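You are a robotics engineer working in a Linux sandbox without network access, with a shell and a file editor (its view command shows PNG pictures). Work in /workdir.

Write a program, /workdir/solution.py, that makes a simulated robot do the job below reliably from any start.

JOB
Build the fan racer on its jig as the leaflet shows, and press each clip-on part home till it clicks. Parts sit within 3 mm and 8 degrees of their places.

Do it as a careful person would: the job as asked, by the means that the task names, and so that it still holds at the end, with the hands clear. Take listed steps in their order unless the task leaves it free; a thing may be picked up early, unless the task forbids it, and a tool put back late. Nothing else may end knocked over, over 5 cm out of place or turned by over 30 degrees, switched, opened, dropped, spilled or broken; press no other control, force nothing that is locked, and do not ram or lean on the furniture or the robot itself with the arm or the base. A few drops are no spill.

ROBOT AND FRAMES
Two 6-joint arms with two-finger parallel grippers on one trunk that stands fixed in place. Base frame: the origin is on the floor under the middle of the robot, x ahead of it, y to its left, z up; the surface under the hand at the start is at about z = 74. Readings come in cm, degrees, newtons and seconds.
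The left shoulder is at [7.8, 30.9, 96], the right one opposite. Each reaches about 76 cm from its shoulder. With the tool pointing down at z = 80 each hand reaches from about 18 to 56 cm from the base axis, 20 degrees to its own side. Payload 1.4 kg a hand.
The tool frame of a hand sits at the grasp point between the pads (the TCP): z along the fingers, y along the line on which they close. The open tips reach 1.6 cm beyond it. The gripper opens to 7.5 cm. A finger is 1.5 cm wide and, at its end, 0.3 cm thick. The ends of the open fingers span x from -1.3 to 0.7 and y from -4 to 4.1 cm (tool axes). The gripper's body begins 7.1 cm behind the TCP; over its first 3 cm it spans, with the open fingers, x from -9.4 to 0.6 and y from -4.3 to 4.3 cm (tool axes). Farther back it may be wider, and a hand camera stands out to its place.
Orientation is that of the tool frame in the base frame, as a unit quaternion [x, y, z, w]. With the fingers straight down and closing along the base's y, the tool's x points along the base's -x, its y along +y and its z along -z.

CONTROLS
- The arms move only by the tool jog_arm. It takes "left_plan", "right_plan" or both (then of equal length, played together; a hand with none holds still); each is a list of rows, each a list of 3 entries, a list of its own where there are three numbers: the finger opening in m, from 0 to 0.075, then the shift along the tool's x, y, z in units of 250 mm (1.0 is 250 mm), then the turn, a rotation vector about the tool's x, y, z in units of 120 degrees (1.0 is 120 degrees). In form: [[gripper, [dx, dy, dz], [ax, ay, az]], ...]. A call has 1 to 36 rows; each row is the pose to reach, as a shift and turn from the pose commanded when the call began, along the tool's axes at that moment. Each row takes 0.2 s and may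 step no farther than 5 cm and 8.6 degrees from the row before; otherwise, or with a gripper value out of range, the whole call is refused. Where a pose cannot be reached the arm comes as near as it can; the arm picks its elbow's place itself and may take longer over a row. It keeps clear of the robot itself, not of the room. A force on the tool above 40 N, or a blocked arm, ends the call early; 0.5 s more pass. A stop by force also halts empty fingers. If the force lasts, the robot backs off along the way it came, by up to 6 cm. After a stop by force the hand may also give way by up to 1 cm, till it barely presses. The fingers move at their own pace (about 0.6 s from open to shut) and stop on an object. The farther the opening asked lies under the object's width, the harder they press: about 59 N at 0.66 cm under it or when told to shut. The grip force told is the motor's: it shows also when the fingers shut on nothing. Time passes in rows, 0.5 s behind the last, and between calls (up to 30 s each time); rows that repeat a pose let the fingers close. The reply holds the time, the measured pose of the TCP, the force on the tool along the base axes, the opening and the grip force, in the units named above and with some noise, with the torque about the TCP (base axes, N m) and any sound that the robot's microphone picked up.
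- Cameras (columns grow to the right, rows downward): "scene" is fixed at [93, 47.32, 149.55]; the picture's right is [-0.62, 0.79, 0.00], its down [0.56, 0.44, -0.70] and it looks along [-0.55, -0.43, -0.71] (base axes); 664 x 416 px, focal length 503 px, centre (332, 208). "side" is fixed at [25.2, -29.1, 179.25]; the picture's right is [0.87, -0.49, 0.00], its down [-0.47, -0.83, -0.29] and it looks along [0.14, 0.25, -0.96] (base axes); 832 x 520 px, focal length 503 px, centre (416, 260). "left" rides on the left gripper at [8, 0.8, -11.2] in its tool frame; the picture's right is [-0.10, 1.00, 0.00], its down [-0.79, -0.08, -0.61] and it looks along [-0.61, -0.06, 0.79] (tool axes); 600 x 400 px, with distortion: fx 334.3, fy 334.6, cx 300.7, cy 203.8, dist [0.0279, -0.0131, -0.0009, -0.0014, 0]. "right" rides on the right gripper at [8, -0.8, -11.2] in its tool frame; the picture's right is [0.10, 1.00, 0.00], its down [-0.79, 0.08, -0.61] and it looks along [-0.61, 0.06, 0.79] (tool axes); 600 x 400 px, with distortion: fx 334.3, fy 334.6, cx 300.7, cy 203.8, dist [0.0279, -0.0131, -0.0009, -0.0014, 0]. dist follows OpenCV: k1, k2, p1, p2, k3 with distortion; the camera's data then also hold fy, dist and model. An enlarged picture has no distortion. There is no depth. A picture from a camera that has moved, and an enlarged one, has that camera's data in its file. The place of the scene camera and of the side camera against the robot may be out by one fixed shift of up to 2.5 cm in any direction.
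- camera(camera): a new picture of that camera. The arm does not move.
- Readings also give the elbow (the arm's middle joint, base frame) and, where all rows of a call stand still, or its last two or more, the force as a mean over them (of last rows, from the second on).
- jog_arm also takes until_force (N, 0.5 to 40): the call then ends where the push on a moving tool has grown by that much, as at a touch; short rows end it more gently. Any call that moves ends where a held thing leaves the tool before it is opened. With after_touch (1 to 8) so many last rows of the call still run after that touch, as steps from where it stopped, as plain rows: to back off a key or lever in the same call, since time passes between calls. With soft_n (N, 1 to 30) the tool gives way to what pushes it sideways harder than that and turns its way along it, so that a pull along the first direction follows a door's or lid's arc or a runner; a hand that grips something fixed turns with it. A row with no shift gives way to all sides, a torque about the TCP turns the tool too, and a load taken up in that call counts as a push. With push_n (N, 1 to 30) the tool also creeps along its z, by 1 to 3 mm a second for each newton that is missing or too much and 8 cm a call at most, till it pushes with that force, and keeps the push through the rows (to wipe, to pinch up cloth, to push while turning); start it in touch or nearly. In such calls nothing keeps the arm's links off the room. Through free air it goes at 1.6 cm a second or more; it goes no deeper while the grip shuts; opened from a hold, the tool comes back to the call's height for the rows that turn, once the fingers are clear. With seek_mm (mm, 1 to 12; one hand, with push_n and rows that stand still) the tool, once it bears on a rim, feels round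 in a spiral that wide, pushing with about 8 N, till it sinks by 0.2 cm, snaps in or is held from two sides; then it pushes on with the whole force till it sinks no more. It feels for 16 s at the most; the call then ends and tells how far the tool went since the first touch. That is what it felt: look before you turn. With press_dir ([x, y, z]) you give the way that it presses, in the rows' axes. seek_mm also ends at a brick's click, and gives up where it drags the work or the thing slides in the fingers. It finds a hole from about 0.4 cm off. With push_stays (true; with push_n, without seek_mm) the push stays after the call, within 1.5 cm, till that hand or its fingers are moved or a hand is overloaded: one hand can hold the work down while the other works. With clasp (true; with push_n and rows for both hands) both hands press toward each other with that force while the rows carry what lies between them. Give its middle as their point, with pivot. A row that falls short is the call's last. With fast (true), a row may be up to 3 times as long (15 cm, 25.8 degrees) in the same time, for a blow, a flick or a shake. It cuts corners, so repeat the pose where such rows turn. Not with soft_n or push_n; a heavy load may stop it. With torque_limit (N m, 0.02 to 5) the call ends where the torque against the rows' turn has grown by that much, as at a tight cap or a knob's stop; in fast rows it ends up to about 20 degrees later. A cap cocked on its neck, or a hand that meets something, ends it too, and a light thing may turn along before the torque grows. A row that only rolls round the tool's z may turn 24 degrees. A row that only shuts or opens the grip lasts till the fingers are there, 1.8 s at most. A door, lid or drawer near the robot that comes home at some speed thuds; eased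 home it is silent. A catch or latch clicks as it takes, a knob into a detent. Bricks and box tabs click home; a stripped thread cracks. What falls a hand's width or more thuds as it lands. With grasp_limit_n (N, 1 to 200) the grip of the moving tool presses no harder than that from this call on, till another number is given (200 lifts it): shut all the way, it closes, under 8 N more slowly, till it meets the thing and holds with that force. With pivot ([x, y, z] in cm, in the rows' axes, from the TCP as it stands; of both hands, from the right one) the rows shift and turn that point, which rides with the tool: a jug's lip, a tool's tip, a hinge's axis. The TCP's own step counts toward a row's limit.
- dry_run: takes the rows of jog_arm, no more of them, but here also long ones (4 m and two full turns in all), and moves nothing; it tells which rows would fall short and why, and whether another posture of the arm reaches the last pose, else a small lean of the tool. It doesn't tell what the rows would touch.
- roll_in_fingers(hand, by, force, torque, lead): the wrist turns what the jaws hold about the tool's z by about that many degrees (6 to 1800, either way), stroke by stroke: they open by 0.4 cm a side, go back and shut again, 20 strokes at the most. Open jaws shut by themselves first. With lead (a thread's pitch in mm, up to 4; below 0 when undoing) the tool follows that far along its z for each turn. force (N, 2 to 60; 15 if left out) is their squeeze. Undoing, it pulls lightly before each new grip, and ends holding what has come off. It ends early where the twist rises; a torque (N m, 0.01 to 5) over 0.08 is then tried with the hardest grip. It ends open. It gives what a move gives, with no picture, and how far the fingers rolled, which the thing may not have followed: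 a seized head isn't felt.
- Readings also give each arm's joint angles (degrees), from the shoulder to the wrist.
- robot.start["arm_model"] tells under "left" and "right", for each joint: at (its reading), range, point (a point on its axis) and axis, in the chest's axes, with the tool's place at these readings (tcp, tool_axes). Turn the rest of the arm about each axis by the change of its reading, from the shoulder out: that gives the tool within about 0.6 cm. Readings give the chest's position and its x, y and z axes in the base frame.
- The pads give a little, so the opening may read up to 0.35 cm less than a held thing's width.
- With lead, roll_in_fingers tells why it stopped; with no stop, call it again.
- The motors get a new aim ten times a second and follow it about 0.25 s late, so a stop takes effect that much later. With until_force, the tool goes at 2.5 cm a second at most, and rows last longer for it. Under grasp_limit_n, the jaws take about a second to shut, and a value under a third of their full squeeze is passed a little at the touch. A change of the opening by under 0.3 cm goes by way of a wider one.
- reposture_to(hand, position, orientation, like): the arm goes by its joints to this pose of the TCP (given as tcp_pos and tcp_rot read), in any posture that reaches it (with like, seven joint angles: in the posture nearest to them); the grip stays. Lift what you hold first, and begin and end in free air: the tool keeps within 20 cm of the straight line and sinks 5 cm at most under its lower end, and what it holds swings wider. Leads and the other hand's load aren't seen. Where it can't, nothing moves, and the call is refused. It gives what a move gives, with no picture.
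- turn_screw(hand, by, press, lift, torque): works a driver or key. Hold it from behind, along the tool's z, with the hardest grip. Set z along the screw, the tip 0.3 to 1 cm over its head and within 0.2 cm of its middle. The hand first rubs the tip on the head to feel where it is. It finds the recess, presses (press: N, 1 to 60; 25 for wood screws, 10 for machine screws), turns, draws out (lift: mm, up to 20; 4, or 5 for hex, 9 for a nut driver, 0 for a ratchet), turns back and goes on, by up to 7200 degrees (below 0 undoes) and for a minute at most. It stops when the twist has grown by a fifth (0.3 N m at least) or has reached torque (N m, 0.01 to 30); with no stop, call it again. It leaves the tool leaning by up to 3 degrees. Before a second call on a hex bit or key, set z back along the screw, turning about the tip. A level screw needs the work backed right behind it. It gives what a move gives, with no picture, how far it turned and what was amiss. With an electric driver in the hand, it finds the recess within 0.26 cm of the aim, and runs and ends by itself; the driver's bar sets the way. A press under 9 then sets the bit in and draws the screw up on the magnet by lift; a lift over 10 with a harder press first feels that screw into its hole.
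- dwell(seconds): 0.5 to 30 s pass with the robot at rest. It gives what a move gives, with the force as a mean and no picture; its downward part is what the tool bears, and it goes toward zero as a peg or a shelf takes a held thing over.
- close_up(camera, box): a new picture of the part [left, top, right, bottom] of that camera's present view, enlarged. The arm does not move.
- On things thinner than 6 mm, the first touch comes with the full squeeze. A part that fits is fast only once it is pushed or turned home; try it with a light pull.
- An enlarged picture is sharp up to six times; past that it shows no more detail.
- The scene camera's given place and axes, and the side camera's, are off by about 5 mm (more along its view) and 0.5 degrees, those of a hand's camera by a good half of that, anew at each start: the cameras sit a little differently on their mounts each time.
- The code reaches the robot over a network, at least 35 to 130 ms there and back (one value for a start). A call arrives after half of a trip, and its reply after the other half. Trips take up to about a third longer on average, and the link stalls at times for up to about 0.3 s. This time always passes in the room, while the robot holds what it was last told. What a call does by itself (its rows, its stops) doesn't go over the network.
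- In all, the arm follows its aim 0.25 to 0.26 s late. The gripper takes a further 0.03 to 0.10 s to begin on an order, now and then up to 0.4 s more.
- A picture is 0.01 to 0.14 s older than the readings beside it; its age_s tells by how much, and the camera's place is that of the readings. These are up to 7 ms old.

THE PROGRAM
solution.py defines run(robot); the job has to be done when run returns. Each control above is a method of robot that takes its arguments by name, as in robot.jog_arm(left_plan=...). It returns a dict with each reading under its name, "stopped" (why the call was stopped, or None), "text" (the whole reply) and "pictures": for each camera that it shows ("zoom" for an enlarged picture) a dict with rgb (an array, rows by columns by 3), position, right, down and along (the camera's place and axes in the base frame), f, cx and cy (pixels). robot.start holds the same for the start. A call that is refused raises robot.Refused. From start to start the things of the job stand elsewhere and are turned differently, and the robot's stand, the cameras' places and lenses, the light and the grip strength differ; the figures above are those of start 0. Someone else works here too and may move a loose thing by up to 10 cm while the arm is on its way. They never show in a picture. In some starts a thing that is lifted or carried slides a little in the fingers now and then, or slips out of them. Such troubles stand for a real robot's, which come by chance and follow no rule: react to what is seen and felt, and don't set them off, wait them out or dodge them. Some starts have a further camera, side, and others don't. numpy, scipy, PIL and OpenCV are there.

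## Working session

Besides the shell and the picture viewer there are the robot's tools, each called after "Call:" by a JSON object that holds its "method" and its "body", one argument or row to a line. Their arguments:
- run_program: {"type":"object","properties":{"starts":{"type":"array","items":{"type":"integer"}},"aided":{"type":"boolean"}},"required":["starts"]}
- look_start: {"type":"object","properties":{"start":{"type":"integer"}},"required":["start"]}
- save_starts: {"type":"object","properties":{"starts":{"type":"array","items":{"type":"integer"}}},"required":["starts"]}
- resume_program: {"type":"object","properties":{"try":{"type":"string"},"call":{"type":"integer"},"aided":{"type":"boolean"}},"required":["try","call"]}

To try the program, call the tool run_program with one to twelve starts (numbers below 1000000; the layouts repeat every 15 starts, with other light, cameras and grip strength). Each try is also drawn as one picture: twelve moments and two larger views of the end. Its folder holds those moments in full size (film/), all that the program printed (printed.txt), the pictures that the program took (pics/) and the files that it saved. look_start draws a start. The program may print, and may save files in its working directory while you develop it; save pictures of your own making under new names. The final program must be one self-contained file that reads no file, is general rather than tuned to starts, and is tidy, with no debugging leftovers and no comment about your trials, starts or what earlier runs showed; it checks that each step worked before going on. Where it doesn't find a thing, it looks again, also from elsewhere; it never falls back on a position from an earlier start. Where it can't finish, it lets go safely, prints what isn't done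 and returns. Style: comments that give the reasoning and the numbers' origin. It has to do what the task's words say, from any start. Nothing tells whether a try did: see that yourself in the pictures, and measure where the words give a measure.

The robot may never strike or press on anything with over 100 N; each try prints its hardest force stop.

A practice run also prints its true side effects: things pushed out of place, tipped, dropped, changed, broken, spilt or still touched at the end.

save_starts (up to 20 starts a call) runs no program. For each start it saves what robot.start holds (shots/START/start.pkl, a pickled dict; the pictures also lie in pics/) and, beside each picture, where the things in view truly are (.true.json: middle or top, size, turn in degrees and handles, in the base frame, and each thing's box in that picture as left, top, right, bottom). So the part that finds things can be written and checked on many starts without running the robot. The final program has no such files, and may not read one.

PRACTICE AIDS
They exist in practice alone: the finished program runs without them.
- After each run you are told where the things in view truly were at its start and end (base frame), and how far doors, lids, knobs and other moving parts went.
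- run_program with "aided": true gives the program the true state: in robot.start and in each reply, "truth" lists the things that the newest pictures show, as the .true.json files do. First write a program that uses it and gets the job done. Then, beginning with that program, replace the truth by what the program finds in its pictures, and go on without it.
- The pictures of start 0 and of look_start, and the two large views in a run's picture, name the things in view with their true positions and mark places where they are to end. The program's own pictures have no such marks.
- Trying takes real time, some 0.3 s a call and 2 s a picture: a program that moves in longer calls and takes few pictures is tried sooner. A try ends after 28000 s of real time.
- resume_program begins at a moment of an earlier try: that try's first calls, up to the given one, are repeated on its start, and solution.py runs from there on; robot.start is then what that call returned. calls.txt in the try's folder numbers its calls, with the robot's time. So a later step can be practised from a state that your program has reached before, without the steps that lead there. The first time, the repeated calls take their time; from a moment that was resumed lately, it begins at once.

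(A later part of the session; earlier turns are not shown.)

```bash
cd /workdir && cat src/h_job.py | head -420
```

```text
# ---------------------------------------------------------------------------------------------
# The hands' work on one part: taking it, carrying it, and setting it down or in.
# ---------------------------------------------------------------------------------------------
GIVE = 0.027        # cm that the readings run ahead of the tool for each newton that it bears


class Hands(Bench):
    def __init__(self, robot):
        super().__init__(robot)
        self.grasp = self.first_hold = self.width = None
        self.jostled = False

    def one(self, kind):
        return next(part for part in self.parts if part.kind == kind)

    @property
    def clips_due(self):
        return sum(part.step is not None and KINDS[part.kind].clips for part in self.parts)

    def lying(self, part, cm, degrees):
        """The belief that a part lies about where it was seen; if that is flat, it has the height of what is under it."""
        T = part.node.T
        lowest = apply(T, part.shape.hull)[:, 2].min()
        level = min((MAT_Z, TABLE_Z), key=lambda z: abs(z - lowest))
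        side = np.abs(T[2, :3]).argmax()
        if abs(T[2, side]) < 0.9985 or abs(lowest - level) > 0.25:
            return Node(T, spread=spread_of(degrees, cm))
        T = pose(aligning(T[:3, side] * np.sign(T[2, side]), EZ) @ T[:3, :3], T[:3, 3])
        T[2, 3] += level - apply(T, part.shape.hull)[:, 2].min()
        return Node(T, spread=spread_of((0.4, 0.4, degrees), (cm, cm, 0.025)))

    def opening_round(self, part, tool, width, least):
        """An opening that puts the fingers about half way between a part and whatever is beside it."""
        spares = np.arange(0.1, 2.05, 0.1)
        clear = self.space(part).clearance(gripper_points(np.array([tool] * len(spares)), width + 2 * spares, 0)[0], 1)
        room = spares[np.logical_and.accumulate(clear > min(clear[0], 0) - 0.05)].max()
        return min(width + 2 * max(0.55 * room + 0.05, least), WIDEST)

    def take(self, route):
        """Grips a part as the route has it, measuring it twice on the way there and once more in the fingers."""
        cost, arm, self.grasp = route.start
        part, width, kind, planned = route.part, route.grasps.width[self.grasp], route.kind, route.part.node.T
        tool = inv(planned) @ route.first_stance
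        stance = lambda back: kind.rolled_as(part.node.T, planned) @ tool @ shift(*back * BACK)
        arm.opening = self.opening_round(part, stance(0), width, route.spare)
        self.log(f" take {arm.side} cost {cost:.1f} w {width:.2f}/{arm.opening:.1f} weak {route.grasps.weakness[self.grasp]:.1f} tilt {deg(np.arccos(-(planned @ tool)[2, 2])):.0f}", end="")  #D
        self.travel(arm, stance(6.5))
        part.sure = False
        for back, cm, degrees in ((2.5, 0.25, 4), (0, 0.12, 2)):
            support = self.measure(part, self.lying(part, cm, degrees))
            cm, degrees = kind.off(part.node.T, planned)
            self.log(f" [{support:.2f} {cm:.2f} {degrees:.0f}]", end="")  #D
            if support < 0.17:
                route.grasps.blame(self.grasp)
            if support < 0.17 or cm > 0.7 or degrees > 12:
                raise Trouble(f"the {part.kind} doesn't lie as it did")
            self.check(arm.move(stance(back), 2.5 if back else 1.0))
        arm.settle(stance(0), stance(0)[:3, :3] @ BACK, 0.12)
        off = apart(arm.tool, stance(0))[0]
        if off > 0.5:
            route.grasps.blame(self.grasp)
            raise Trouble(f"the fingers don't get to the {part.kind}")
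        arm.push(np.zeros(3), arm.tool[:3, 3], 1)       # else the joints creep on while the fingers shut
        # Gently at first, so that a part that slips out isn't shot away; 0.8 cm under its width gives the full squeeze.
        for newtons in (10, 200):
            self.check(arm.grip(width - 0.8 - kind.tabs, grasp_limit_n=newtons))
            self.log(f" g{arm.width}/{arm.reply[arm.side + '_grasp_force']:.0f}", end="")  #D
        self.log(f" off {off:.2f}", end="")  #D
        short = width - 0.12 - arm.width        # the pads give by 0.12 cm
        if not -0.1 - route.spare < short < 0.4 + kind.tabs:
            route.grasps.blame(self.grasp)
            raise Trouble(f"the fingers didn't shut on the {part.kind} as they should")
        arm.flex.unsettle(0.1)
        shoved = 0.12 + 0.4 * abs(short)
        beliefs = [Node(part.node.T, spread=spread_of(2.5, (shoved, shoved, 0.05)))]
        if route.askew is not None:
            beliefs = [Node(T, spread=spread_of(8, (0.3, 0.3, 0.12))) for T in (part.node.T, part.node.T @ route.askew)]
        support, part.node = max(((self.measure(part, belief), part.node) for belief in beliefs), key=lambda pair: pair[0])
        # From here on the part's frame is that of the look-alike which was gripped.
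        part.node = Node(kind.rolled_as(part.node.T, planned) @ route.facing)
        self.held, self.width, self.jostled = part, arm.width, False
        self.hold = self.first_hold = inv(arm.tool @ arm.eye) @ part.node.T
        self.log(f" sup {support:.2f} in hand", self.show(gap(route.grasps.tool[self.grasp], inv(arm.eye @ self.hold))), self.shots)  #D

    def stance(self, goal):
        """The tool's pose that puts the held part at a goal."""
        return goal @ inv(self.arm.eye @ self.hold)

    def shifted_to(self, goal):
        """The same, but with the tool's axes kept: in a stretched arm the least turn costs the joints a long way."""
        return moved(self.arm.tool, goal[:3, 3] - (self.arm.tool @ self.arm.eye @ self.hold)[:3, 3])

    def felt(self, goal):
        """Where the arm's readings put the held part, in the frame of a goal."""
        return (inv(goal) @ self.arm.tool @ self.arm.eye @ self.hold)[:3, 3]

    def look_held(self):
        """Finds the hand's place and the part's in the hand. Returns whether the part has slid in the fingers.

        One camera tells distance poorly, so along its line of sight the part is believed to be as it was gripped,
        when the ground told its height. If it slides, it does so downward, and turns about the line between the pads.
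        A turn alone is easily seen where there is none, so it is believed only once the part has met something;
        and never of a lamp, whose chrome foot mirrors what is round it."""
        arm, part, view = self.arm, self.held, self.hand_view()
        views, start, fits = [view, self.closer(view, part.centre, part.shape.radius + 1.0)], view.eye.T, []
        sight, down, across = unit(self.first_hold[:3, 3]), start[2, :3], arm.eye[1, :3]
        steady = spread_of(1.0, (0.07, 0.07, 0.03), aligning(EZ, sight))
        sliding = spread_of(1.5, 0.12) + spread_of(0, (0, 0, 0.5), aligning(EZ, down))
        sliding += spread_of((0, 0, 12 * (part.kind != "lamp")), 0, aligning(EZ, across))
        part.weight = 1.0
        for spread, reaches in ((steady, (0.3, 0.15, 0.08, 0.06)), (sliding, (1.0, 0.6, 0.3, 0.15, 0.08, 0.06))):
            view.eye.T, part.node = start, Node(start @ self.hold, 100, 100)
            fit = Fit(views, self.things, reaches, Tie(view.eye, part.node, self.first_hold, spread))
            hold = KINDS[part.kind].rolled_as(inv(view.eye.T) @ part.node.T, self.first_hold)
            fits.append((fit.support(part)[0], hold, view.eye.T, view.eye.spread, fit))
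            cm, degrees = apart(hold, self.first_hold)
            if fits[0][0] > 0.4 and cm < 0.13 and degrees < 2.5:
                break
        aside = norm(np.cross(apply(hold, part.shape.middle) - apply(self.first_hold, part.shape.middle), sight))
        slid = fits[-1][0] > fits[0][0] + 0.03 and (aside > 0.16 or (cm > 0.2 or degrees > 3) and (self.jostled or fits[0][0] < 0.25))
        if len(fits) > 1 and not slid and (cm > 0.2 or degrees > 3): self.log(f" (noslid {fits[0][0]:.2f}>{fits[1][0]:.2f} {cm:.2f} {degrees:.0f})", end="")  #D
        support, self.hold, view.eye.T, view.eye.spread, fit = fits[-1 if slid else 0]
        part.node, part.weight = Node(view.eye.T @ self.hold), 0
        self.watch(fit, views)  #D
        arm.flex.learn(view.slopes, view.eye)
        self.log(f" h{support:.2f}", end="")  #D
        if slid:
            self.log(f" SLID {fits[0][0]:.2f}", self.show(gap(inv(arm.eye @ self.hold), inv(arm.eye @ self.first_hold))), self.shots)  #D
            self.first_hold = self.hold
        if support < 0.12:
            raise Trouble(f"the {part.kind} isn't in the fingers as it was")
        return slid

    def let_go(self):
        """Opens the fingers as far as there is room, and draws them back."""
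        arm, part, tool = self.arm, self.held, self.arm.tool
        opening = self.opening_round(part, tool, arm.width + 0.12, Route.PUTTING_SPARE)
        part.node, part.sure, self.held = Node(tool @ arm.eye @ self.hold), False, None
        arm.grip(opening)
        self.log(f" open +{(opening - self.width) / 2:.2f} jump %.2f,%.2f,%.2f" % tuple((inv(tool) @ arm.tool)[:3, 3]), end="")  #D
        self.check(arm.move(tool @ shift(*4.5 * BACK), 1.0))

    def set_down(self, goal):
        part = self.held
        self.arm.move(self.stance(moved(goal, -0.1 * EZ)), 1.0)
        self.let_go()
        part.node = Node(goal)
        support = self.measure(part, self.lying(part, 0.2, 4))
        cm, degrees = KINDS[part.kind].off(part.node.T, goal)
        self.log(f" set down at {apply(inv(self.mat), goal[:3, 3]).round()} tilt {deg(np.arccos(min(goal[2, 2], 1))):.0f} sup {support:.2f}", self.show(gap(part.node.T, goal)), self.shots)  #D
        part.sure = support > 0.33 and cm < 0.4 and degrees < 6 and goal[2, 2] > 0.999 and not part.doubted

    def line_up(self, goal, snaps, hold):
        """Brings the held part to a pose (a function, since what it is to meet is measured anew at each look),
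        till it is seen within a millimetre of it. It is turned only higher up, and not at all once it has snapped in.
        Tells whether it is near enough to go on, and still about as it was in some hold: the hand has no room for another."""
        arm = self.arm
        askew = lambda: apart(self.hold, hold)[1] > 10
        self.check(arm.move(self.stance(goal() @ shift(0, 0, 0.4))))
        self.look_held()
        for _ in range(4):
            if askew():
                return False
            if apart(self.stance(goal()), arm.tool)[1] > 0.8:
                self.check(arm.move(self.stance(goal() @ shift(0, 0, 0.5))))
            tool = self.shifted_to(goal())
            self.check(arm.move(tool))
            if self.robot.snaps == snaps:
                arm.settle(tool, goal()[:3, 2], 0.06, (arm.eye @ self.hold)[:3, 3])
            if self.robot.snaps > snaps:
                return True
            self.look_held()
            self.log(" (%.2f,%.2f)" % tuple(self.felt(goal())[:2]), end="")  #D
            if norm(self.felt(goal())[:2]) < 0.09:
                break
        return self.robot.snaps > snaps or norm(self.felt(goal())[:2]) < 0.6 and not askew()

    def press(self, goal, snaps):
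        """Bears on the held part ever harder, till it clicks or is low enough to be let go; or till it shows that it
        stands on something, or slides away. The clips take at 5 N or less, and more only pops those beside them."""
        arm, kind, force, upright = self.arm, KINDS[self.held.kind], 0, self.held.kind != "propeller"
        for harder in (3, 6, 10, None) if upright else (3, 5, None):
            height = self.felt(goal)[2] + GIVE * force
            self.log(f" F{force}:%.2f,%.2f,{height:.2f}" % tuple(self.felt(goal)[:2]), end="")  #D
            clicked = self.robot.clicks > self.clips_due or self.robot.snaps > snaps and height < kind.lead - 0.25
            home = kind.clips and clicked or (kind.drop or not kind.clips) and height < 0.2 + kind.drop
            on_pegs = upright and -0.2 < height < kind.lead - 0.4 and norm(self.felt(goal)[:2]) < 0.3
            stuck = force >= (6 if upright else 3) and height > (kind.lead - 0.3 if kind.clips else 0)
            if home or stuck or height < -0.4 or harder is None or arm.reply["stopped"]:
                break
            force = harder
            arm.push(-force * goal[:3, 2], apply(goal, (0, 0, 0.4)))
        if home and kind.snug:
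            force = 4
            arm.push(kind.snug * goal[:3, 0] - force * goal[:3, 2], apply(goal, (0, 0, 0.4)))
            self.log(" snug %.2f,%.2f,%.2f" % tuple(self.felt(goal)), end="")  #D
        if force or arm.reply["stopped"]:
            arm.push(np.zeros(3), goal[:3, 3])
            arm.flex.unsettle(0.1)
        return home or kind.clips and (self.robot.snaps > snaps and height < kind.lead - 0.25 or on_pegs)

    def insert(self, goal):
        """Feels the held part into its seat and lets go of it there. A peg finds its hole from about 1.5 mm off;
        after each miss the next try aims at the place that is then the likeliest.

        A clip that takes while it is held tears at what it sits on. So one that may be let go early is, and is
        pressed home afterwards."""
        arm, part, kind = self.arm, self.held, KINDS[self.held.kind]
        spots = np.mgrid[-10:11, -10:11].reshape(2, -1).T * 0.05
        catch = lambda aim, blur: 1 / (1 + np.exp((norm(spots - aim, axis=-1) - 0.15) / blur))
        bell = lambda off, wide: (1 + (off / wide) ** 2) ** -3.0
        odds, aim, hold, tries = bell(norm(spots, axis=1), 0.28), np.zeros(2), self.hold, 6
        if part.kind == "propeller":        # the motor has 2 mm of play to either side in its tray, and any touch may roll it
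            _, aside, up = apply(inv(self.car) @ goal(), np.pad(spots, ((0, 0), (0, 1)))).T
            odds, tries = odds + 0.5 * bell(up - up.mean(), 0.2) / (1 + (aside / 0.33) ** 6), 12
        for _ in range(tries):
            self.log(f"  in {aim}", end="")  #D
            snaps = self.robot.snaps
            if not self.line_up(lambda: goal() @ shift(*aim, kind.lead + 0.25), snaps, hold):
                self.log(" GIVE UP", self.shots)  #D
                break
            if self.robot.snaps == snaps:
                arm.move(self.shifted_to(goal() @ shift(*aim, kind.clips * kind.drop or -0.1)), 0.5)
            tried, self.jostled = self.felt(goal())[:2], True
            home = self.press(goal(), snaps)
            self.log(" HOME" if home else " miss", self.shots)  #D
            if home:
                self.let_go()
                part.node, part.clipped = Node(goal()), kind.clips and self.robot.snaps > snaps
                return True
            odds *= (1 - 0.7 * catch(aim, 0.03)) * (1 - 0.6 * catch(tried, 0.03))
            aim = spots[(catch(spots[:, None], 0.05) @ odds).argmax()]
            self.check(arm.move(self.shifted_to(goal() @ shift(*self.felt(goal())[:2], kind.lead + 0.6)), 0.7))
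        self.check(arm.move(moved(arm.tool, 3 * goal()[:3, 2])))
        return False

    def plan_touch(self, part, arms, dislike=lambda tools: 0):
        """The best way to rest the shut fingertips on the top of a part that sits on the car: an arm, its tool's
        pose and the point touched; None if there is no way. Only leans that an arm can take there are weighed."""
        T, space, options = part.node.T, self.space(part), []
        top = apply(T, (0, 0, part.shape.hull[:, 2].max() + 0.5))
        top[2] = max(top[2], space.height(top) + 0.5)
        trials = shift(*top) @ PRODDING_LINES[PRODDING_LINES[:, :3, 2] @ T[:3, 2] < -0.3] @ shift(0, 0, -TIP)
        for arm in arms:
            axes = trials[np.isfinite(stance_costs(arm, space, trials, 0, 0, 0 * EZ)), :3, :3]
            tools, points, costs = touches(part.shape, T[:3, :3].T @ axes)
            tools, points = T @ tools, apply(T, points)
            bare = np.flatnonzero(space.height(points) < points[:, 2])
            tools, points, costs = (a[bare[np.argsort(costs[bare])[:15000]]] for a in (tools, points, costs))
            costs += stance_costs(arm, space, tools, 0, 0, 3 * T[:3, 2]) + dislike(tools) + (arm is not self.arm)
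            if np.isfinite(costs).any():
                options.append((costs.min(), arm, tools[costs.argmin()], points[costs.argmin()]))
        plan = min(options, key=lambda option: option[0], default=None)
        if plan: self.log(f" touch {part.kind} {plan[1].side} {plan[0]:.1f} at", apply(inv(T), plan[3]).round(1), "z", (plan[2][:3, 2] @ self.car[:3, :3]).round(1), end="")  #D
        return plan and plan[1:]

    def touch(self, tool, back):
        """Brings the shut fingertips from 3 cm back to a pose in which they rest on something."""
        for stand_off in (1.0, 0.5):
            self.look()
            self.check(self.arm.move(moved(tool, stand_off * back)))
        self.arm.settle(moved(tool, 0.5 * back), back, 0.1)
        self.check(self.arm.move(moved(tool, -0.1 * back), 0.4))
        self.log(" %.2f,%.2f,%.2f" % tuple((self.arm.tool[:3, 3] - tool[:3, 3]) @ self.car[:3, :3]), end="")  #D

    @contextmanager
    def steadying(self, part, stance):
        """A push on the propeller would tip the pylon off its pegs. So while one hand works on it, at about
        some stance, the other one bears down on the clamp, leaning in from the car's front."""
        worker, held, plan = self.arm, self.held, None
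        helper = next(arm for arm in self.arms if arm is not worker)
        if part.kind == "propeller":
            self.hands = [Thing(hand_model(worker.width), stance, 0)]
            plan = self.plan_touch(self.one("clamp"), [helper], lambda tools: 6 * np.abs(tools[:, :3, 2] @ self.car[:3, 0] - 0.6))
        try:
            if plan:
                self.arm, self.held, helper.opening = helper, None, 0.0
                try:
                    self.swing(helper, moved(plan[1], 3 * EZ), self.space())
                    self.touch(plan[1], EZ)
                    for force in (3, 6):
                        if apart(helper.tool, plan[1])[0] < 0.7:        # else it has slid off
                            helper.push(-force * EZ, plan[2])
                        self.log(" %.2f,%.2f,%.2f" % tuple((helper.tool[:3, 3] - plan[1][:3, 3]) @ self.car[:3, :3]), end="")  #D
                    self.log(" holds", helper.force, self.shots)  #D
                finally:
                    self.arm, self.held = worker, held
            self.hands = [Thing(hand_model(0), helper.tool, 0)] * bool(plan)
            yield
        finally:
            self.hands = []
            if plan:
                helper.note(self.robot.latest)
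                self.log(" helper %.2f,%.2f,%.2f" % tuple((helper.tool[:3, 3] - plan[1][:3, 3]) @ self.car[:3, :3]), helper.force, end="")  #D
                helper.push(np.zeros(3), plan[2])
                helper.move(moved(helper.tool, 3 * EZ), 1.0)

    def prod(self, part, forces):
        """Presses a part that sits in its seat home with the shut fingertips. A clip takes only if the part itself is pressed."""
        plan, seat, snaps = self.plan_touch(part, self.arms), part.node.T, self.robot.snaps
        if not plan:
            self.log(" no way to prod", part.kind)  #D
            return
        arm, tool, point = plan
        arm.opening = 0.0
        self.travel(arm, moved(tool, 3 * seat[:3, 2]))
        with self.steadying(part, tool):
            self.touch(tool, seat[:3, 2])
            for force in forces:
                if self.robot.clicks >= self.clips_due or arm.reply["stopped"] or apart(arm.tool, tool)[0] > 0.7:
                    break
                arm.push(force * unit(apply(seat, -3 * EZ) - point), point)
                self.log(f" F{force}:%.2f,%.2f,%.2f" % tuple((arm.tool[:3, 3] - tool[:3, 3]) @ self.car[:3, :3]), end="")  #D
            arm.push(np.zeros(3), point)
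            self.check(arm.move(moved(arm.tool, 3 * seat[:3, 2]), 1.0))
        part.clipped |= self.robot.snaps > snaps
        self.log("", self.shots)  #D

    def recover(self):
        """Gets the hand clear after a step has gone wrong. A part that has left the fingers lies about under them;
        one that has clicked is let go where it is."""
        arm, part = self.arm, self.held
        if part and arm.width < arm.opening + min(0.3, self.width / 2):
            self.held, part.sure = None, False
            part.node = Node(arm.tool @ arm.eye @ self.hold)
            part.node = Node(moved(part.node.T, (MAT_Z + 1 - part.centre[2]) * EZ))
        elif part and self.robot.clicks > self.clips_due:
            self.held, part.sure = None, False
        if self.held:
            arm.move(moved(arm.tool, 2 * (self.car[:3, 0] if part.kind == "propeller" else EZ)))
        else:
            if arm.width > arm.opening + 0.2:       # the fingers press on something
                arm.grip(arm.width + 1.0)
            arm.move(arm.tool @ shift(*4 * BACK * (arm.tool[2, 3] < MAT_Z + 10)), 1.0)
```

```bash
cd /workdir && cat src/i_run.py && cat src/b_parts.py
```

```text
# ---------------------------------------------------------------------------------------------
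# The job
# ---------------------------------------------------------------------------------------------
class Job(Hands):
    def __init__(self, robot):
        super().__init__(robot)
        self.grasps_of, self.searches = cache(Grasps), 0
        self.taken_by = self.taken_from = self.trouble = None

    def begin(self):
        """A fixed camera tells roughly where the mat is; all else is seen from the hands."""
        pictures = self.robot.start["pictures"]
        fixed = [camera for camera in ("scene", "side") if camera in pictures]
        self.lay_out(max((find_mat(pictures[camera]) for camera in fixed), key=lambda pair: pair[0])[1])
        space = self.space(unknown=apply(self.mat, [(-20, -48, 0), (22, 48, 0)]))
        for arm in self.arms[::-1]:
            self.calibrate(arm, space)
        self.survey(self.mat[:3, 3], 100)
        self.lost.clear()

    def seat(self, step):
        """The propeller goes on the shaft, wherever the motor has come to lie in its tray; all else has its place on the chassis."""
        kind, seat = STEPS[step]
        if kind != "propeller":
            return self.car @ seat
        motor = self.one("motor")
        return motor.node.T @ inv(STEPS[motor.step][1]) @ seat

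    def seat_near(self, part, step):
        """The seat of a step, turned as near to a part as it leaves free."""
        return min(self.seat(step) @ KINDS[part.kind].spins, key=lambda T: apart(T, part.node.T)[1])

    def loose(self, kind):
        """The loose parts of a kind. One that was lost is looked for near its last place, and then all over the table."""
        while self.lost:
            point = self.lost.pop()
            if self.missing():
                self.survey(point, 13)
        if not any(part.kind == kind and part.step is None for part in self.parts) and self.searches < 4:
            self.searches += 1
            self.parts = [part for part in self.parts if part.sure or part.step is not None]     # one may have been taken for another
            self.survey(self.mat[:3, 3], 100)
        found = [part for part in self.parts if part.kind == kind and part.step is None]
        if not found:
            self.shunned.clear()
            raise Trouble(f"no {kind} is to be found")
        return found

    def route(self, part, seat, *without, **options):
        return Route(self.arms, self.space(part, *without), self.mat, part, self.grasps_of(part.kind), seat, **options)

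    def askew(self, route):
        """Where no good grasp fits a part as it lies, one may fit a little askew."""
        part, options = route.part, [(route.start[0] - 12, route)]
        for (axis, degrees), sign in product(((EX, 12), (EY, 12), (EZ, 15), (EX, 24), (EY, 24), (EZ, 30)), BOTH):
            turned = shift(*part.shape.middle) @ turn(axis, sign * degrees) @ shift(*-part.shape.middle)
            other = self.route(part, route.seat, keep_from=route.keep_from, askew=turned)
            options.append((other.start[0] + degrees / 2, other))
        cost, route = min(options, key=lambda option: option[0])
        self.log(" askew", [round(min(o[0], 99)) for o in options])  #D
        if not np.isfinite(cost):
            raise Trouble(f"the {part.kind} can't be gripped where it lies")
        return route

    def removal(self, part, *points):
        """The route that puts a loose part aside, well away from some points."""
        self.log(" aside", part.kind)  #D
        if not part.sure:
            self.inspect(part)
        return self.route(part, self.car @ next(T for kind, T in STEPS if kind == part.kind), keep_from=points)

    def hindrance(self, route):
        """The removal of a loose part that is in the way of a route, if there is one."""
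        part, seat = route.part, route.seat
        ends = [part.centre, seat[:3, 3]]
        distance = lambda other: norm(ends - other.centre, axis=1).min() - other.shape.radius
        near = sorted((other for other in self.parts if other is not part and other.step is None and distance(other) < 9), key=distance)
        free = route.start[0] > 17 and near and self.route(part, seat, *near)
        if not free or not free.start[0] < route.start[0] - 8:
            return None
        other = min(near[:4], key=lambda other: min(self.route(part, seat, other).start[0], 1000) + distance(other) / 10)
        return self.removal(other, *ends, apply(free.first_stance, BULK_POINTS.mean(0) * (1, 1, 0.7)))

    def rescue(self, route):
        """The removal of a loose part that will be hard to grip once a route's part is in its seat, if there is one."""
        seated = Thing(route.part.shape, route.seat)
        for other in self.parts:
            distance = norm(apply(route.seat, seated.shape.hull) - other.centre, axis=1).min() - other.shape.radius
            if other is not route.part and other.step is None and distance < 3:
                now = self.route(other, route.seat).hardship
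                self.fixed.append(seated)
                later = self.route(other, route.seat).hardship
                self.fixed.remove(seated)
                if later > now + 6:
                    return self.removal(other, route.part.centre, route.seat[:3, 3])
        return None

    def carry(self, step=None):
        """Brings the held part to the seat of a step, or else to a place on the mat; tells whether it is home."""
        arm, part, route = self.arm, self.held, self.taken_by
        for _ in range(5):
            plan = route.goal(arm, self.stance(np.eye(4)), self.grasp, step is not None)
            goal, at_seat = plan or (self.taken_from, False)
            self.travel(arm, self.stance(goal @ shift(0, 0, 4) if at_seat else moved(goal, 3 * EZ)))
            if self.look_held():
                continue
            if not at_seat:
                if route.direct and step is not None:
                    self.log(" (not direct after all)", end="")  #D
                    route.grasps.blame(self.grasp)
                    part.detours += 1
                self.set_down(goal)
                return False
            spin = inv(route.seat) @ goal
            with self.steadying(part, self.stance(goal)):
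                if self.insert(lambda: self.seat(step) @ spin):
                    return True
            route.grasps.blame(self.grasp)
            step, part.doubted = None, True
        raise Trouble(f"the {part.kind} keeps sliding in the fingers")

    def fetch(self, route, step=None):
        self.take(route)
        self.taken_by, self.taken_from = route, route.part.node.T
        self.check(self.arm.move(moved(self.arm.tool, 4 * EZ)))
        return self.carry(step)

    def empty_hand(self):
        """Sets down what is still held after a mishap; if that fails too, where it was taken from, and unseen."""
        if self.held and not self.guarded(self.carry) and self.held:
            self.travel(self.arm, self.stance(moved(self.taken_from, 3 * EZ)))
            self.look()
            self.set_down(self.taken_from)

    def gauge(self, part, seat):
        """Measures a part that lies in its bay from three sides, as one view doesn't tell a tilt of two degrees."""
        views, part.node = [], Node(seat)
        for _ in range(3):
            view = self.look_at(part.centre, part.shape.radius, views)
            views.append(self.closer(view, part.centre, part.shape.radius + 0.8))
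            views[-1].eye = Node(view.eye.T, 0.05, 0.1)
        part.node, part.weight = Node(seat, spread=spread_of((1, 3, 3), (0.2, 0.12, 0.15), seat[:3, :3])), 1.0
        fit = Fit(views, self.things, (0.5, 0.25, 0.12, 0.06))
        self.watch(fit, views)  #D
        self.log(f" gauge {fit.support(part)[0]:.2f}", self.show(gap(inv(seat) @ part.node.T, np.eye(4))), self.shots)  #D
        part.node, part.weight = Node(part.node.T), 0
        return fit.support(part)[0]

    def accept(self, part, step):
        """Takes a part as done if it is seen in its seat. Pegs and cradles leave it no way to be a little off;
        in a bay, one end may rest on the rim. One that has clicked serves as a landmark from then on."""
        kind, seat = KINDS[part.kind], self.seat_near(part, step)
        cm, degrees = kind.off(part.node.T, seat)
        self.log(f" accept {cm:.2f} {degrees:.1f}", self.show(gap(inv(seat) @ part.node.T, np.eye(4))), self.shots)  #D
        fine = cm < 0.55 and degrees < 10 or part.clipped and self.robot.clicks > self.clips_due
        if fine and kind.snug:
            seen = self.gauge(part, seat) > 0.2
            heights = apply(inv(seat) @ part.node.T, (2 * EX, -2 * EX))[:, 2]
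            fine = seen and heights.max() < 0.16 and np.ptp(heights) < 0.13
        if fine:
            part.step = step
            part.node, part.weight = Node(seat if kind.clips else part.node.T), 0.5 * kind.clips
        return fine

    def mend(self, step):
        """Sees to it that as many clips hold as there are parts with one. The ear doesn't tell which one has popped.
        First come those that never clicked, then what the step's part sits on, then those nearest to it; the
        propeller late, as pressing it takes both hands. All are pressed lightly before any is pressed hard."""
        clipping = [part for part in self.parts if part.step is not None and KINDS[part.kind].clips]
        host, point = KINDS[STEPS[step][0]].host, self.seat(step)[:3, 3]
        clipping.sort(key=lambda part: (part.clipped, part.kind != host, norm(part.node.T[:3, 3] - point) + 6 * (part.kind == "propeller")))
        for part, hard in [(part, False) for part in clipping[:3]] + [(part, part.kind not in ("lamp", "propeller")) for part in clipping]:
            if self.robot.clicks < self.clips_due:
                self.prod(part, (4, 8, 12) if hard else (3, 6))
        for part in clipping:       # one may have come off its pegs
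            if self.robot.clicks < self.clips_due:
                step, part.step, part.weight, part.clipped = part.step, None, 0, False
                self.inspect(part)
                self.accept(part, step)

    def attempt(self, step):
        """One go at a step: it may get the part to its seat, or only nearer to that."""
        kind = STEPS[step][0]
        candidates, seat = self.loose(kind), self.seat(step)
        part = candidates[0]
        if len(candidates) > 1:
            part = min(candidates, key=lambda p: min(self.route(p, seat).start[0], 1000) * (norm(p.centre - seat[:3, 3]) > 2.5))
        if not part.sure:
            self.inspect(part)
            if self.lost or norm(part.node.T[:3, 3] - seat[:3, 3]) < 0.55 and self.accept(part, step):
                return
        part.clipped = False
        route = self.route(part, seat)
        route = self.rescue(route) or self.hindrance(route) or route
        if route.start[0] > 38:
            route = self.askew(route)
        part.detours += part.doubted        # it is first set down in the open, for a better look
        seating = route.part is part and not part.doubted
        if seating and kind == "propeller" and route.direct:        # the clamp, or an earlier go, may have shifted the motor
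            motor = self.one("motor")
            self.gauge(motor, self.seat(motor.step))
            motor.node, motor.weight = Node(motor.node.T, spread=spread_of(0.5, 0.04)), 1.0
        if self.fetch(route, step if seating else None):
            support = self.measure(part, Node(self.seat_near(part, step), 0.15, 2))
            self.log(f" end {support:.2f}", end="")  #D
            if support > 0.2 or self.robot.clicks > self.clips_due:
                self.accept(part, step)

    def guarded(self, action, *arguments):
        """Tells whether an action went without a mishap; after one, the hand is got clear."""
        try:
            action(*arguments)
            return True
        except (Trouble, self.robot.refused) as trouble:
            self.log(" TROUBLE", trouble, self.shots)  #D
            self.trouble = trouble
        with suppress(self.robot.refused):
            self.recover()
        return False

    @property
    def left(self):
        return [step for step in range(len(STEPS)) if all(part.step != step for part in self.parts)]

    @property
    def done(self):
        return not self.left and self.robot.clicks >= self.clips_due

    def work(self):
        """Goes at the first step that isn't done, again and again, till twelve goes in a row have got it no farther."""
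        step = farthest = idle = 0
        while idle < 12 and not self.done:
            if self.guarded(self.empty_hand) and self.guarded(self.mend, step) and self.left and self.robot.clicks >= self.clips_due:
                if step != self.left[0] or not farthest + idle: self.log(f"STEP {self.left[0]} {STEPS[self.left[0]][0]} t={self.arm.reply['time']:.0f} cpu={time.process_time():.0f}")  #D
                step = self.left[0]
                self.guarded(self.attempt, step)
            reached = len(STEPS) - len(self.left) + self.robot.clicks
            farthest, idle = (reached, 0) if reached > farthest else (farthest, idle + 1)

    def leave(self):
        self.empty_hand()
        for arm in self.arms:
            self.park(arm, self.space())


def run(robot):
    job = Job(robot)
    if any(job.guarded(job.begin) for _ in range(3)):
        job.work()
    if not any(job.guarded(job.leave) for _ in range(3)) and job.held:
        job.arm.grip(WIDEST)
    if job.done:
        print("The fan racer is built.")
        return
    print("Not fitted:", ", ".join(STEPS[step][0] for step in job.left) or "nothing")
    print(f"{job.robot.clicks} of {job.clips_due} fitted clips are home. The last mishap: {job.trouble}")


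def across(axis, low, high=None, slack=0.035, dislike=0):
    """A pair of faces to pinch: a frame whose z is the axis across them, their heights in it, how far
    a spot may lie from these to count as a part of them, and what speaks against them."""
    return pose(aligning(unit(axis), EZ)), low, -low if high is None else high, slack, dislike


def turns(axis, count):
    return np.array([turn(axis, 360 * k / count) for k in range(count)])


class Kind:
    """What is to be known about one kind of part.

    pinches: its pairs of faces; alike: the turns that leave it looking the same; lead: how far over its
    seat it first meets the car; axis: the one that it is round about; spins: the turns that its seat leaves
    free; drop: how far over its seat it may be let go; snug: the force along its x that slides it off the
    rim of its bay and against the other wall; host: the part that it sits on; tabs: how much of its
    width a finger may slip past; leans: the ways it may be held as it goes in."""

    def __init__(self, paint, pinches, alike=turns(EZ, 2), lead=0.8, clips=True, axis=None, spins=None, drop=0.0, snug=0,
                 host=None, tabs=0.0, leans=turns(EZ, 1)):
        self.paint, self.pinches, self.alike, self.lead, self.clips, self.axis = paint, pinches, alike, lead, clips, axis
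        self.spins, self.drop, self.snug = alike if spins is None else spins, drop, snug
        self.host, self.tabs, self.leans = host, tabs, leans

    def righted(self, T):
        """A round part's pose, rolled till its z is uppermost."""
        if self.axis is None or self.axis[2]:
            return T
        up = T[2, :3] - self.axis * (T[2, :3] @ self.axis)
        return T @ turn(self.axis, deg(np.arctan2(np.cross(EZ, up) @ self.axis, up[2])))

    def rolled_as(self, T, other):
        """A round part's pose, rolled as it is in another one; the pictures don't tell."""
        return T if self.axis is None else pose(aligning(other[:3, :3] @ self.axis, T[:3, :3] @ self.axis) @ other[:3, :3], T[:3, 3])

    def off(self, A, B):
        """How far the pose A is from the nearest look-alike of B, in cm and degrees."""
        between = (inv(A) @ B @ self.alike)[:, :3, :3]
        cosine = (np.trace(between, axis1=1, axis2=2) - 1) / 2 if self.axis is None else between @ self.axis @ self.axis
        return norm(A[:3, 3] - B[:3, 3]), deg(np.arccos(np.clip(cosine.max(), -1, 1)))

    def same(self, A, B):
        cm, degrees = self.off(A, B)
        return cm < 0.6 and degrees < 25


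AS_IT_IS = turns(EZ, 1)
ROLLED = np.array([yaw @ turn(EY, roll) for yaw in turns(EZ, 2) for roll in (0, -20, 20, -40, 40)])
# Leant by 6 degrees the battery still fits its bay, and the arm reaches 2.5 cm farther.
LEANT = np.array([shift(0, 0.04 * s, 0.14 * abs(s)) @ turn(EX, 6 * s) for s in (0, -1, 1)])
# Disliked are the pinches that leave a finger next to no room at the seat, as between the keeper and a tyre.
KINDS = dict(
    wheels=Kind(BLACK, [across(EX, -WHEEL)], ROLLED, 0.75, clips=False, axis=EY),
    keeper=Kind(BLUE, [across(EX, -1.395), across(EY, -1.4, dislike=3), across(EZ, 0, 1.49)]),
    battery=Kind(PRINT, [across(EX, -2.43, 2.44, dislike=1), across(EY, -1.32), across(EZ, 0, 1.68)], AS_IT_IS, 0.7,
                 clips=False, drop=0.2, snug=-8, leans=LEANT),
    jumper=Kind(RED, [across(EX, -0.7), across(EY, -1.3), across(EZ, 0, 1.97)]),
    strap=Kind(BLACK, [across(EX, -0.8), across(EY, -2.41)]),
    bumper=Kind(ORANGE, [across(EX, -1.2), across(EY, -2.89), across(EZ, 0, 1.25)]),
    lamp=Kind(YELLOW, [across(EX, -0.75, slack=0.05)], turns(EZ, 20), 0.75, axis=EZ, host="bumper"),
    pylon=Kind(ORANGE, [across(EX, -2.26), across(EY, -2.1), across(EX, -1.8), across(EY, -1.29)], AS_IT_IS),
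    motor=Kind(STEEL, [across(EY, -MOTOR_RADIUS), across(EX, -2.48, 1.885, dislike=3)], AS_IT_IS, 1.0,
               clips=False, axis=EX, drop=0.3, snug=3, host="pylon", tabs=0.6),
    clamp=Kind(BLUE, [across(EX, -0.9), across(EY, -2.1)], drop=0.35, host="pylon"),
    propeller=Kind(PINK, [], turns(EZ, 3), 1.0, spins=turns(EZ, 36), host="pylon"),
    fin=Kind(ORANGE, [across(EX, -1.06), across(EY, -0.1), across(EY, -0.8), across(EX, -0.9, 2.38)], AS_IT_IS),
    guard=Kind(BLACK, [across(EX, -0.59)], AS_IT_IS))

# The leaflet's steps in their order: each part with its seat on the chassis. The far lamp goes on before
# the near one, over which the fingers pass, and the fin before the guard, which would be in their way.
STEPS = [("wheels", shift(AXLES[0], 0, 0.6)), ("wheels", shift(AXLES[1], 0, 0.6)),
         ("keeper", shift(AXLES[0], 0, 0)), ("keeper", shift(AXLES[1], 0, 0)),
         ("battery", shift(-4.52, 0, 0)), ("jumper", shift(-0.7, 0, 0)), ("strap", shift(-4.5, 0, 0)),
         ("bumper", shift(-12.4, 0, 0)), ("lamp", shift(-12.4, 1.9, 1.25)), ("lamp", shift(-12.4, -1.9, 1.25)),
         ("pylon", shift(5.6, 0, 0)), ("motor", shift(5.6, 0, 3.0 + MOTOR_RADIUS)), ("clamp", shift(5.6, 0, 3.23)),
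         ("propeller", shift(7.95, 0, 3.0 + MOTOR_RADIUS) @ turn(EY, 90)),
         ("fin", shift(11.85, 0, 0)), ("guard", shift(10, 0, 0))]
```

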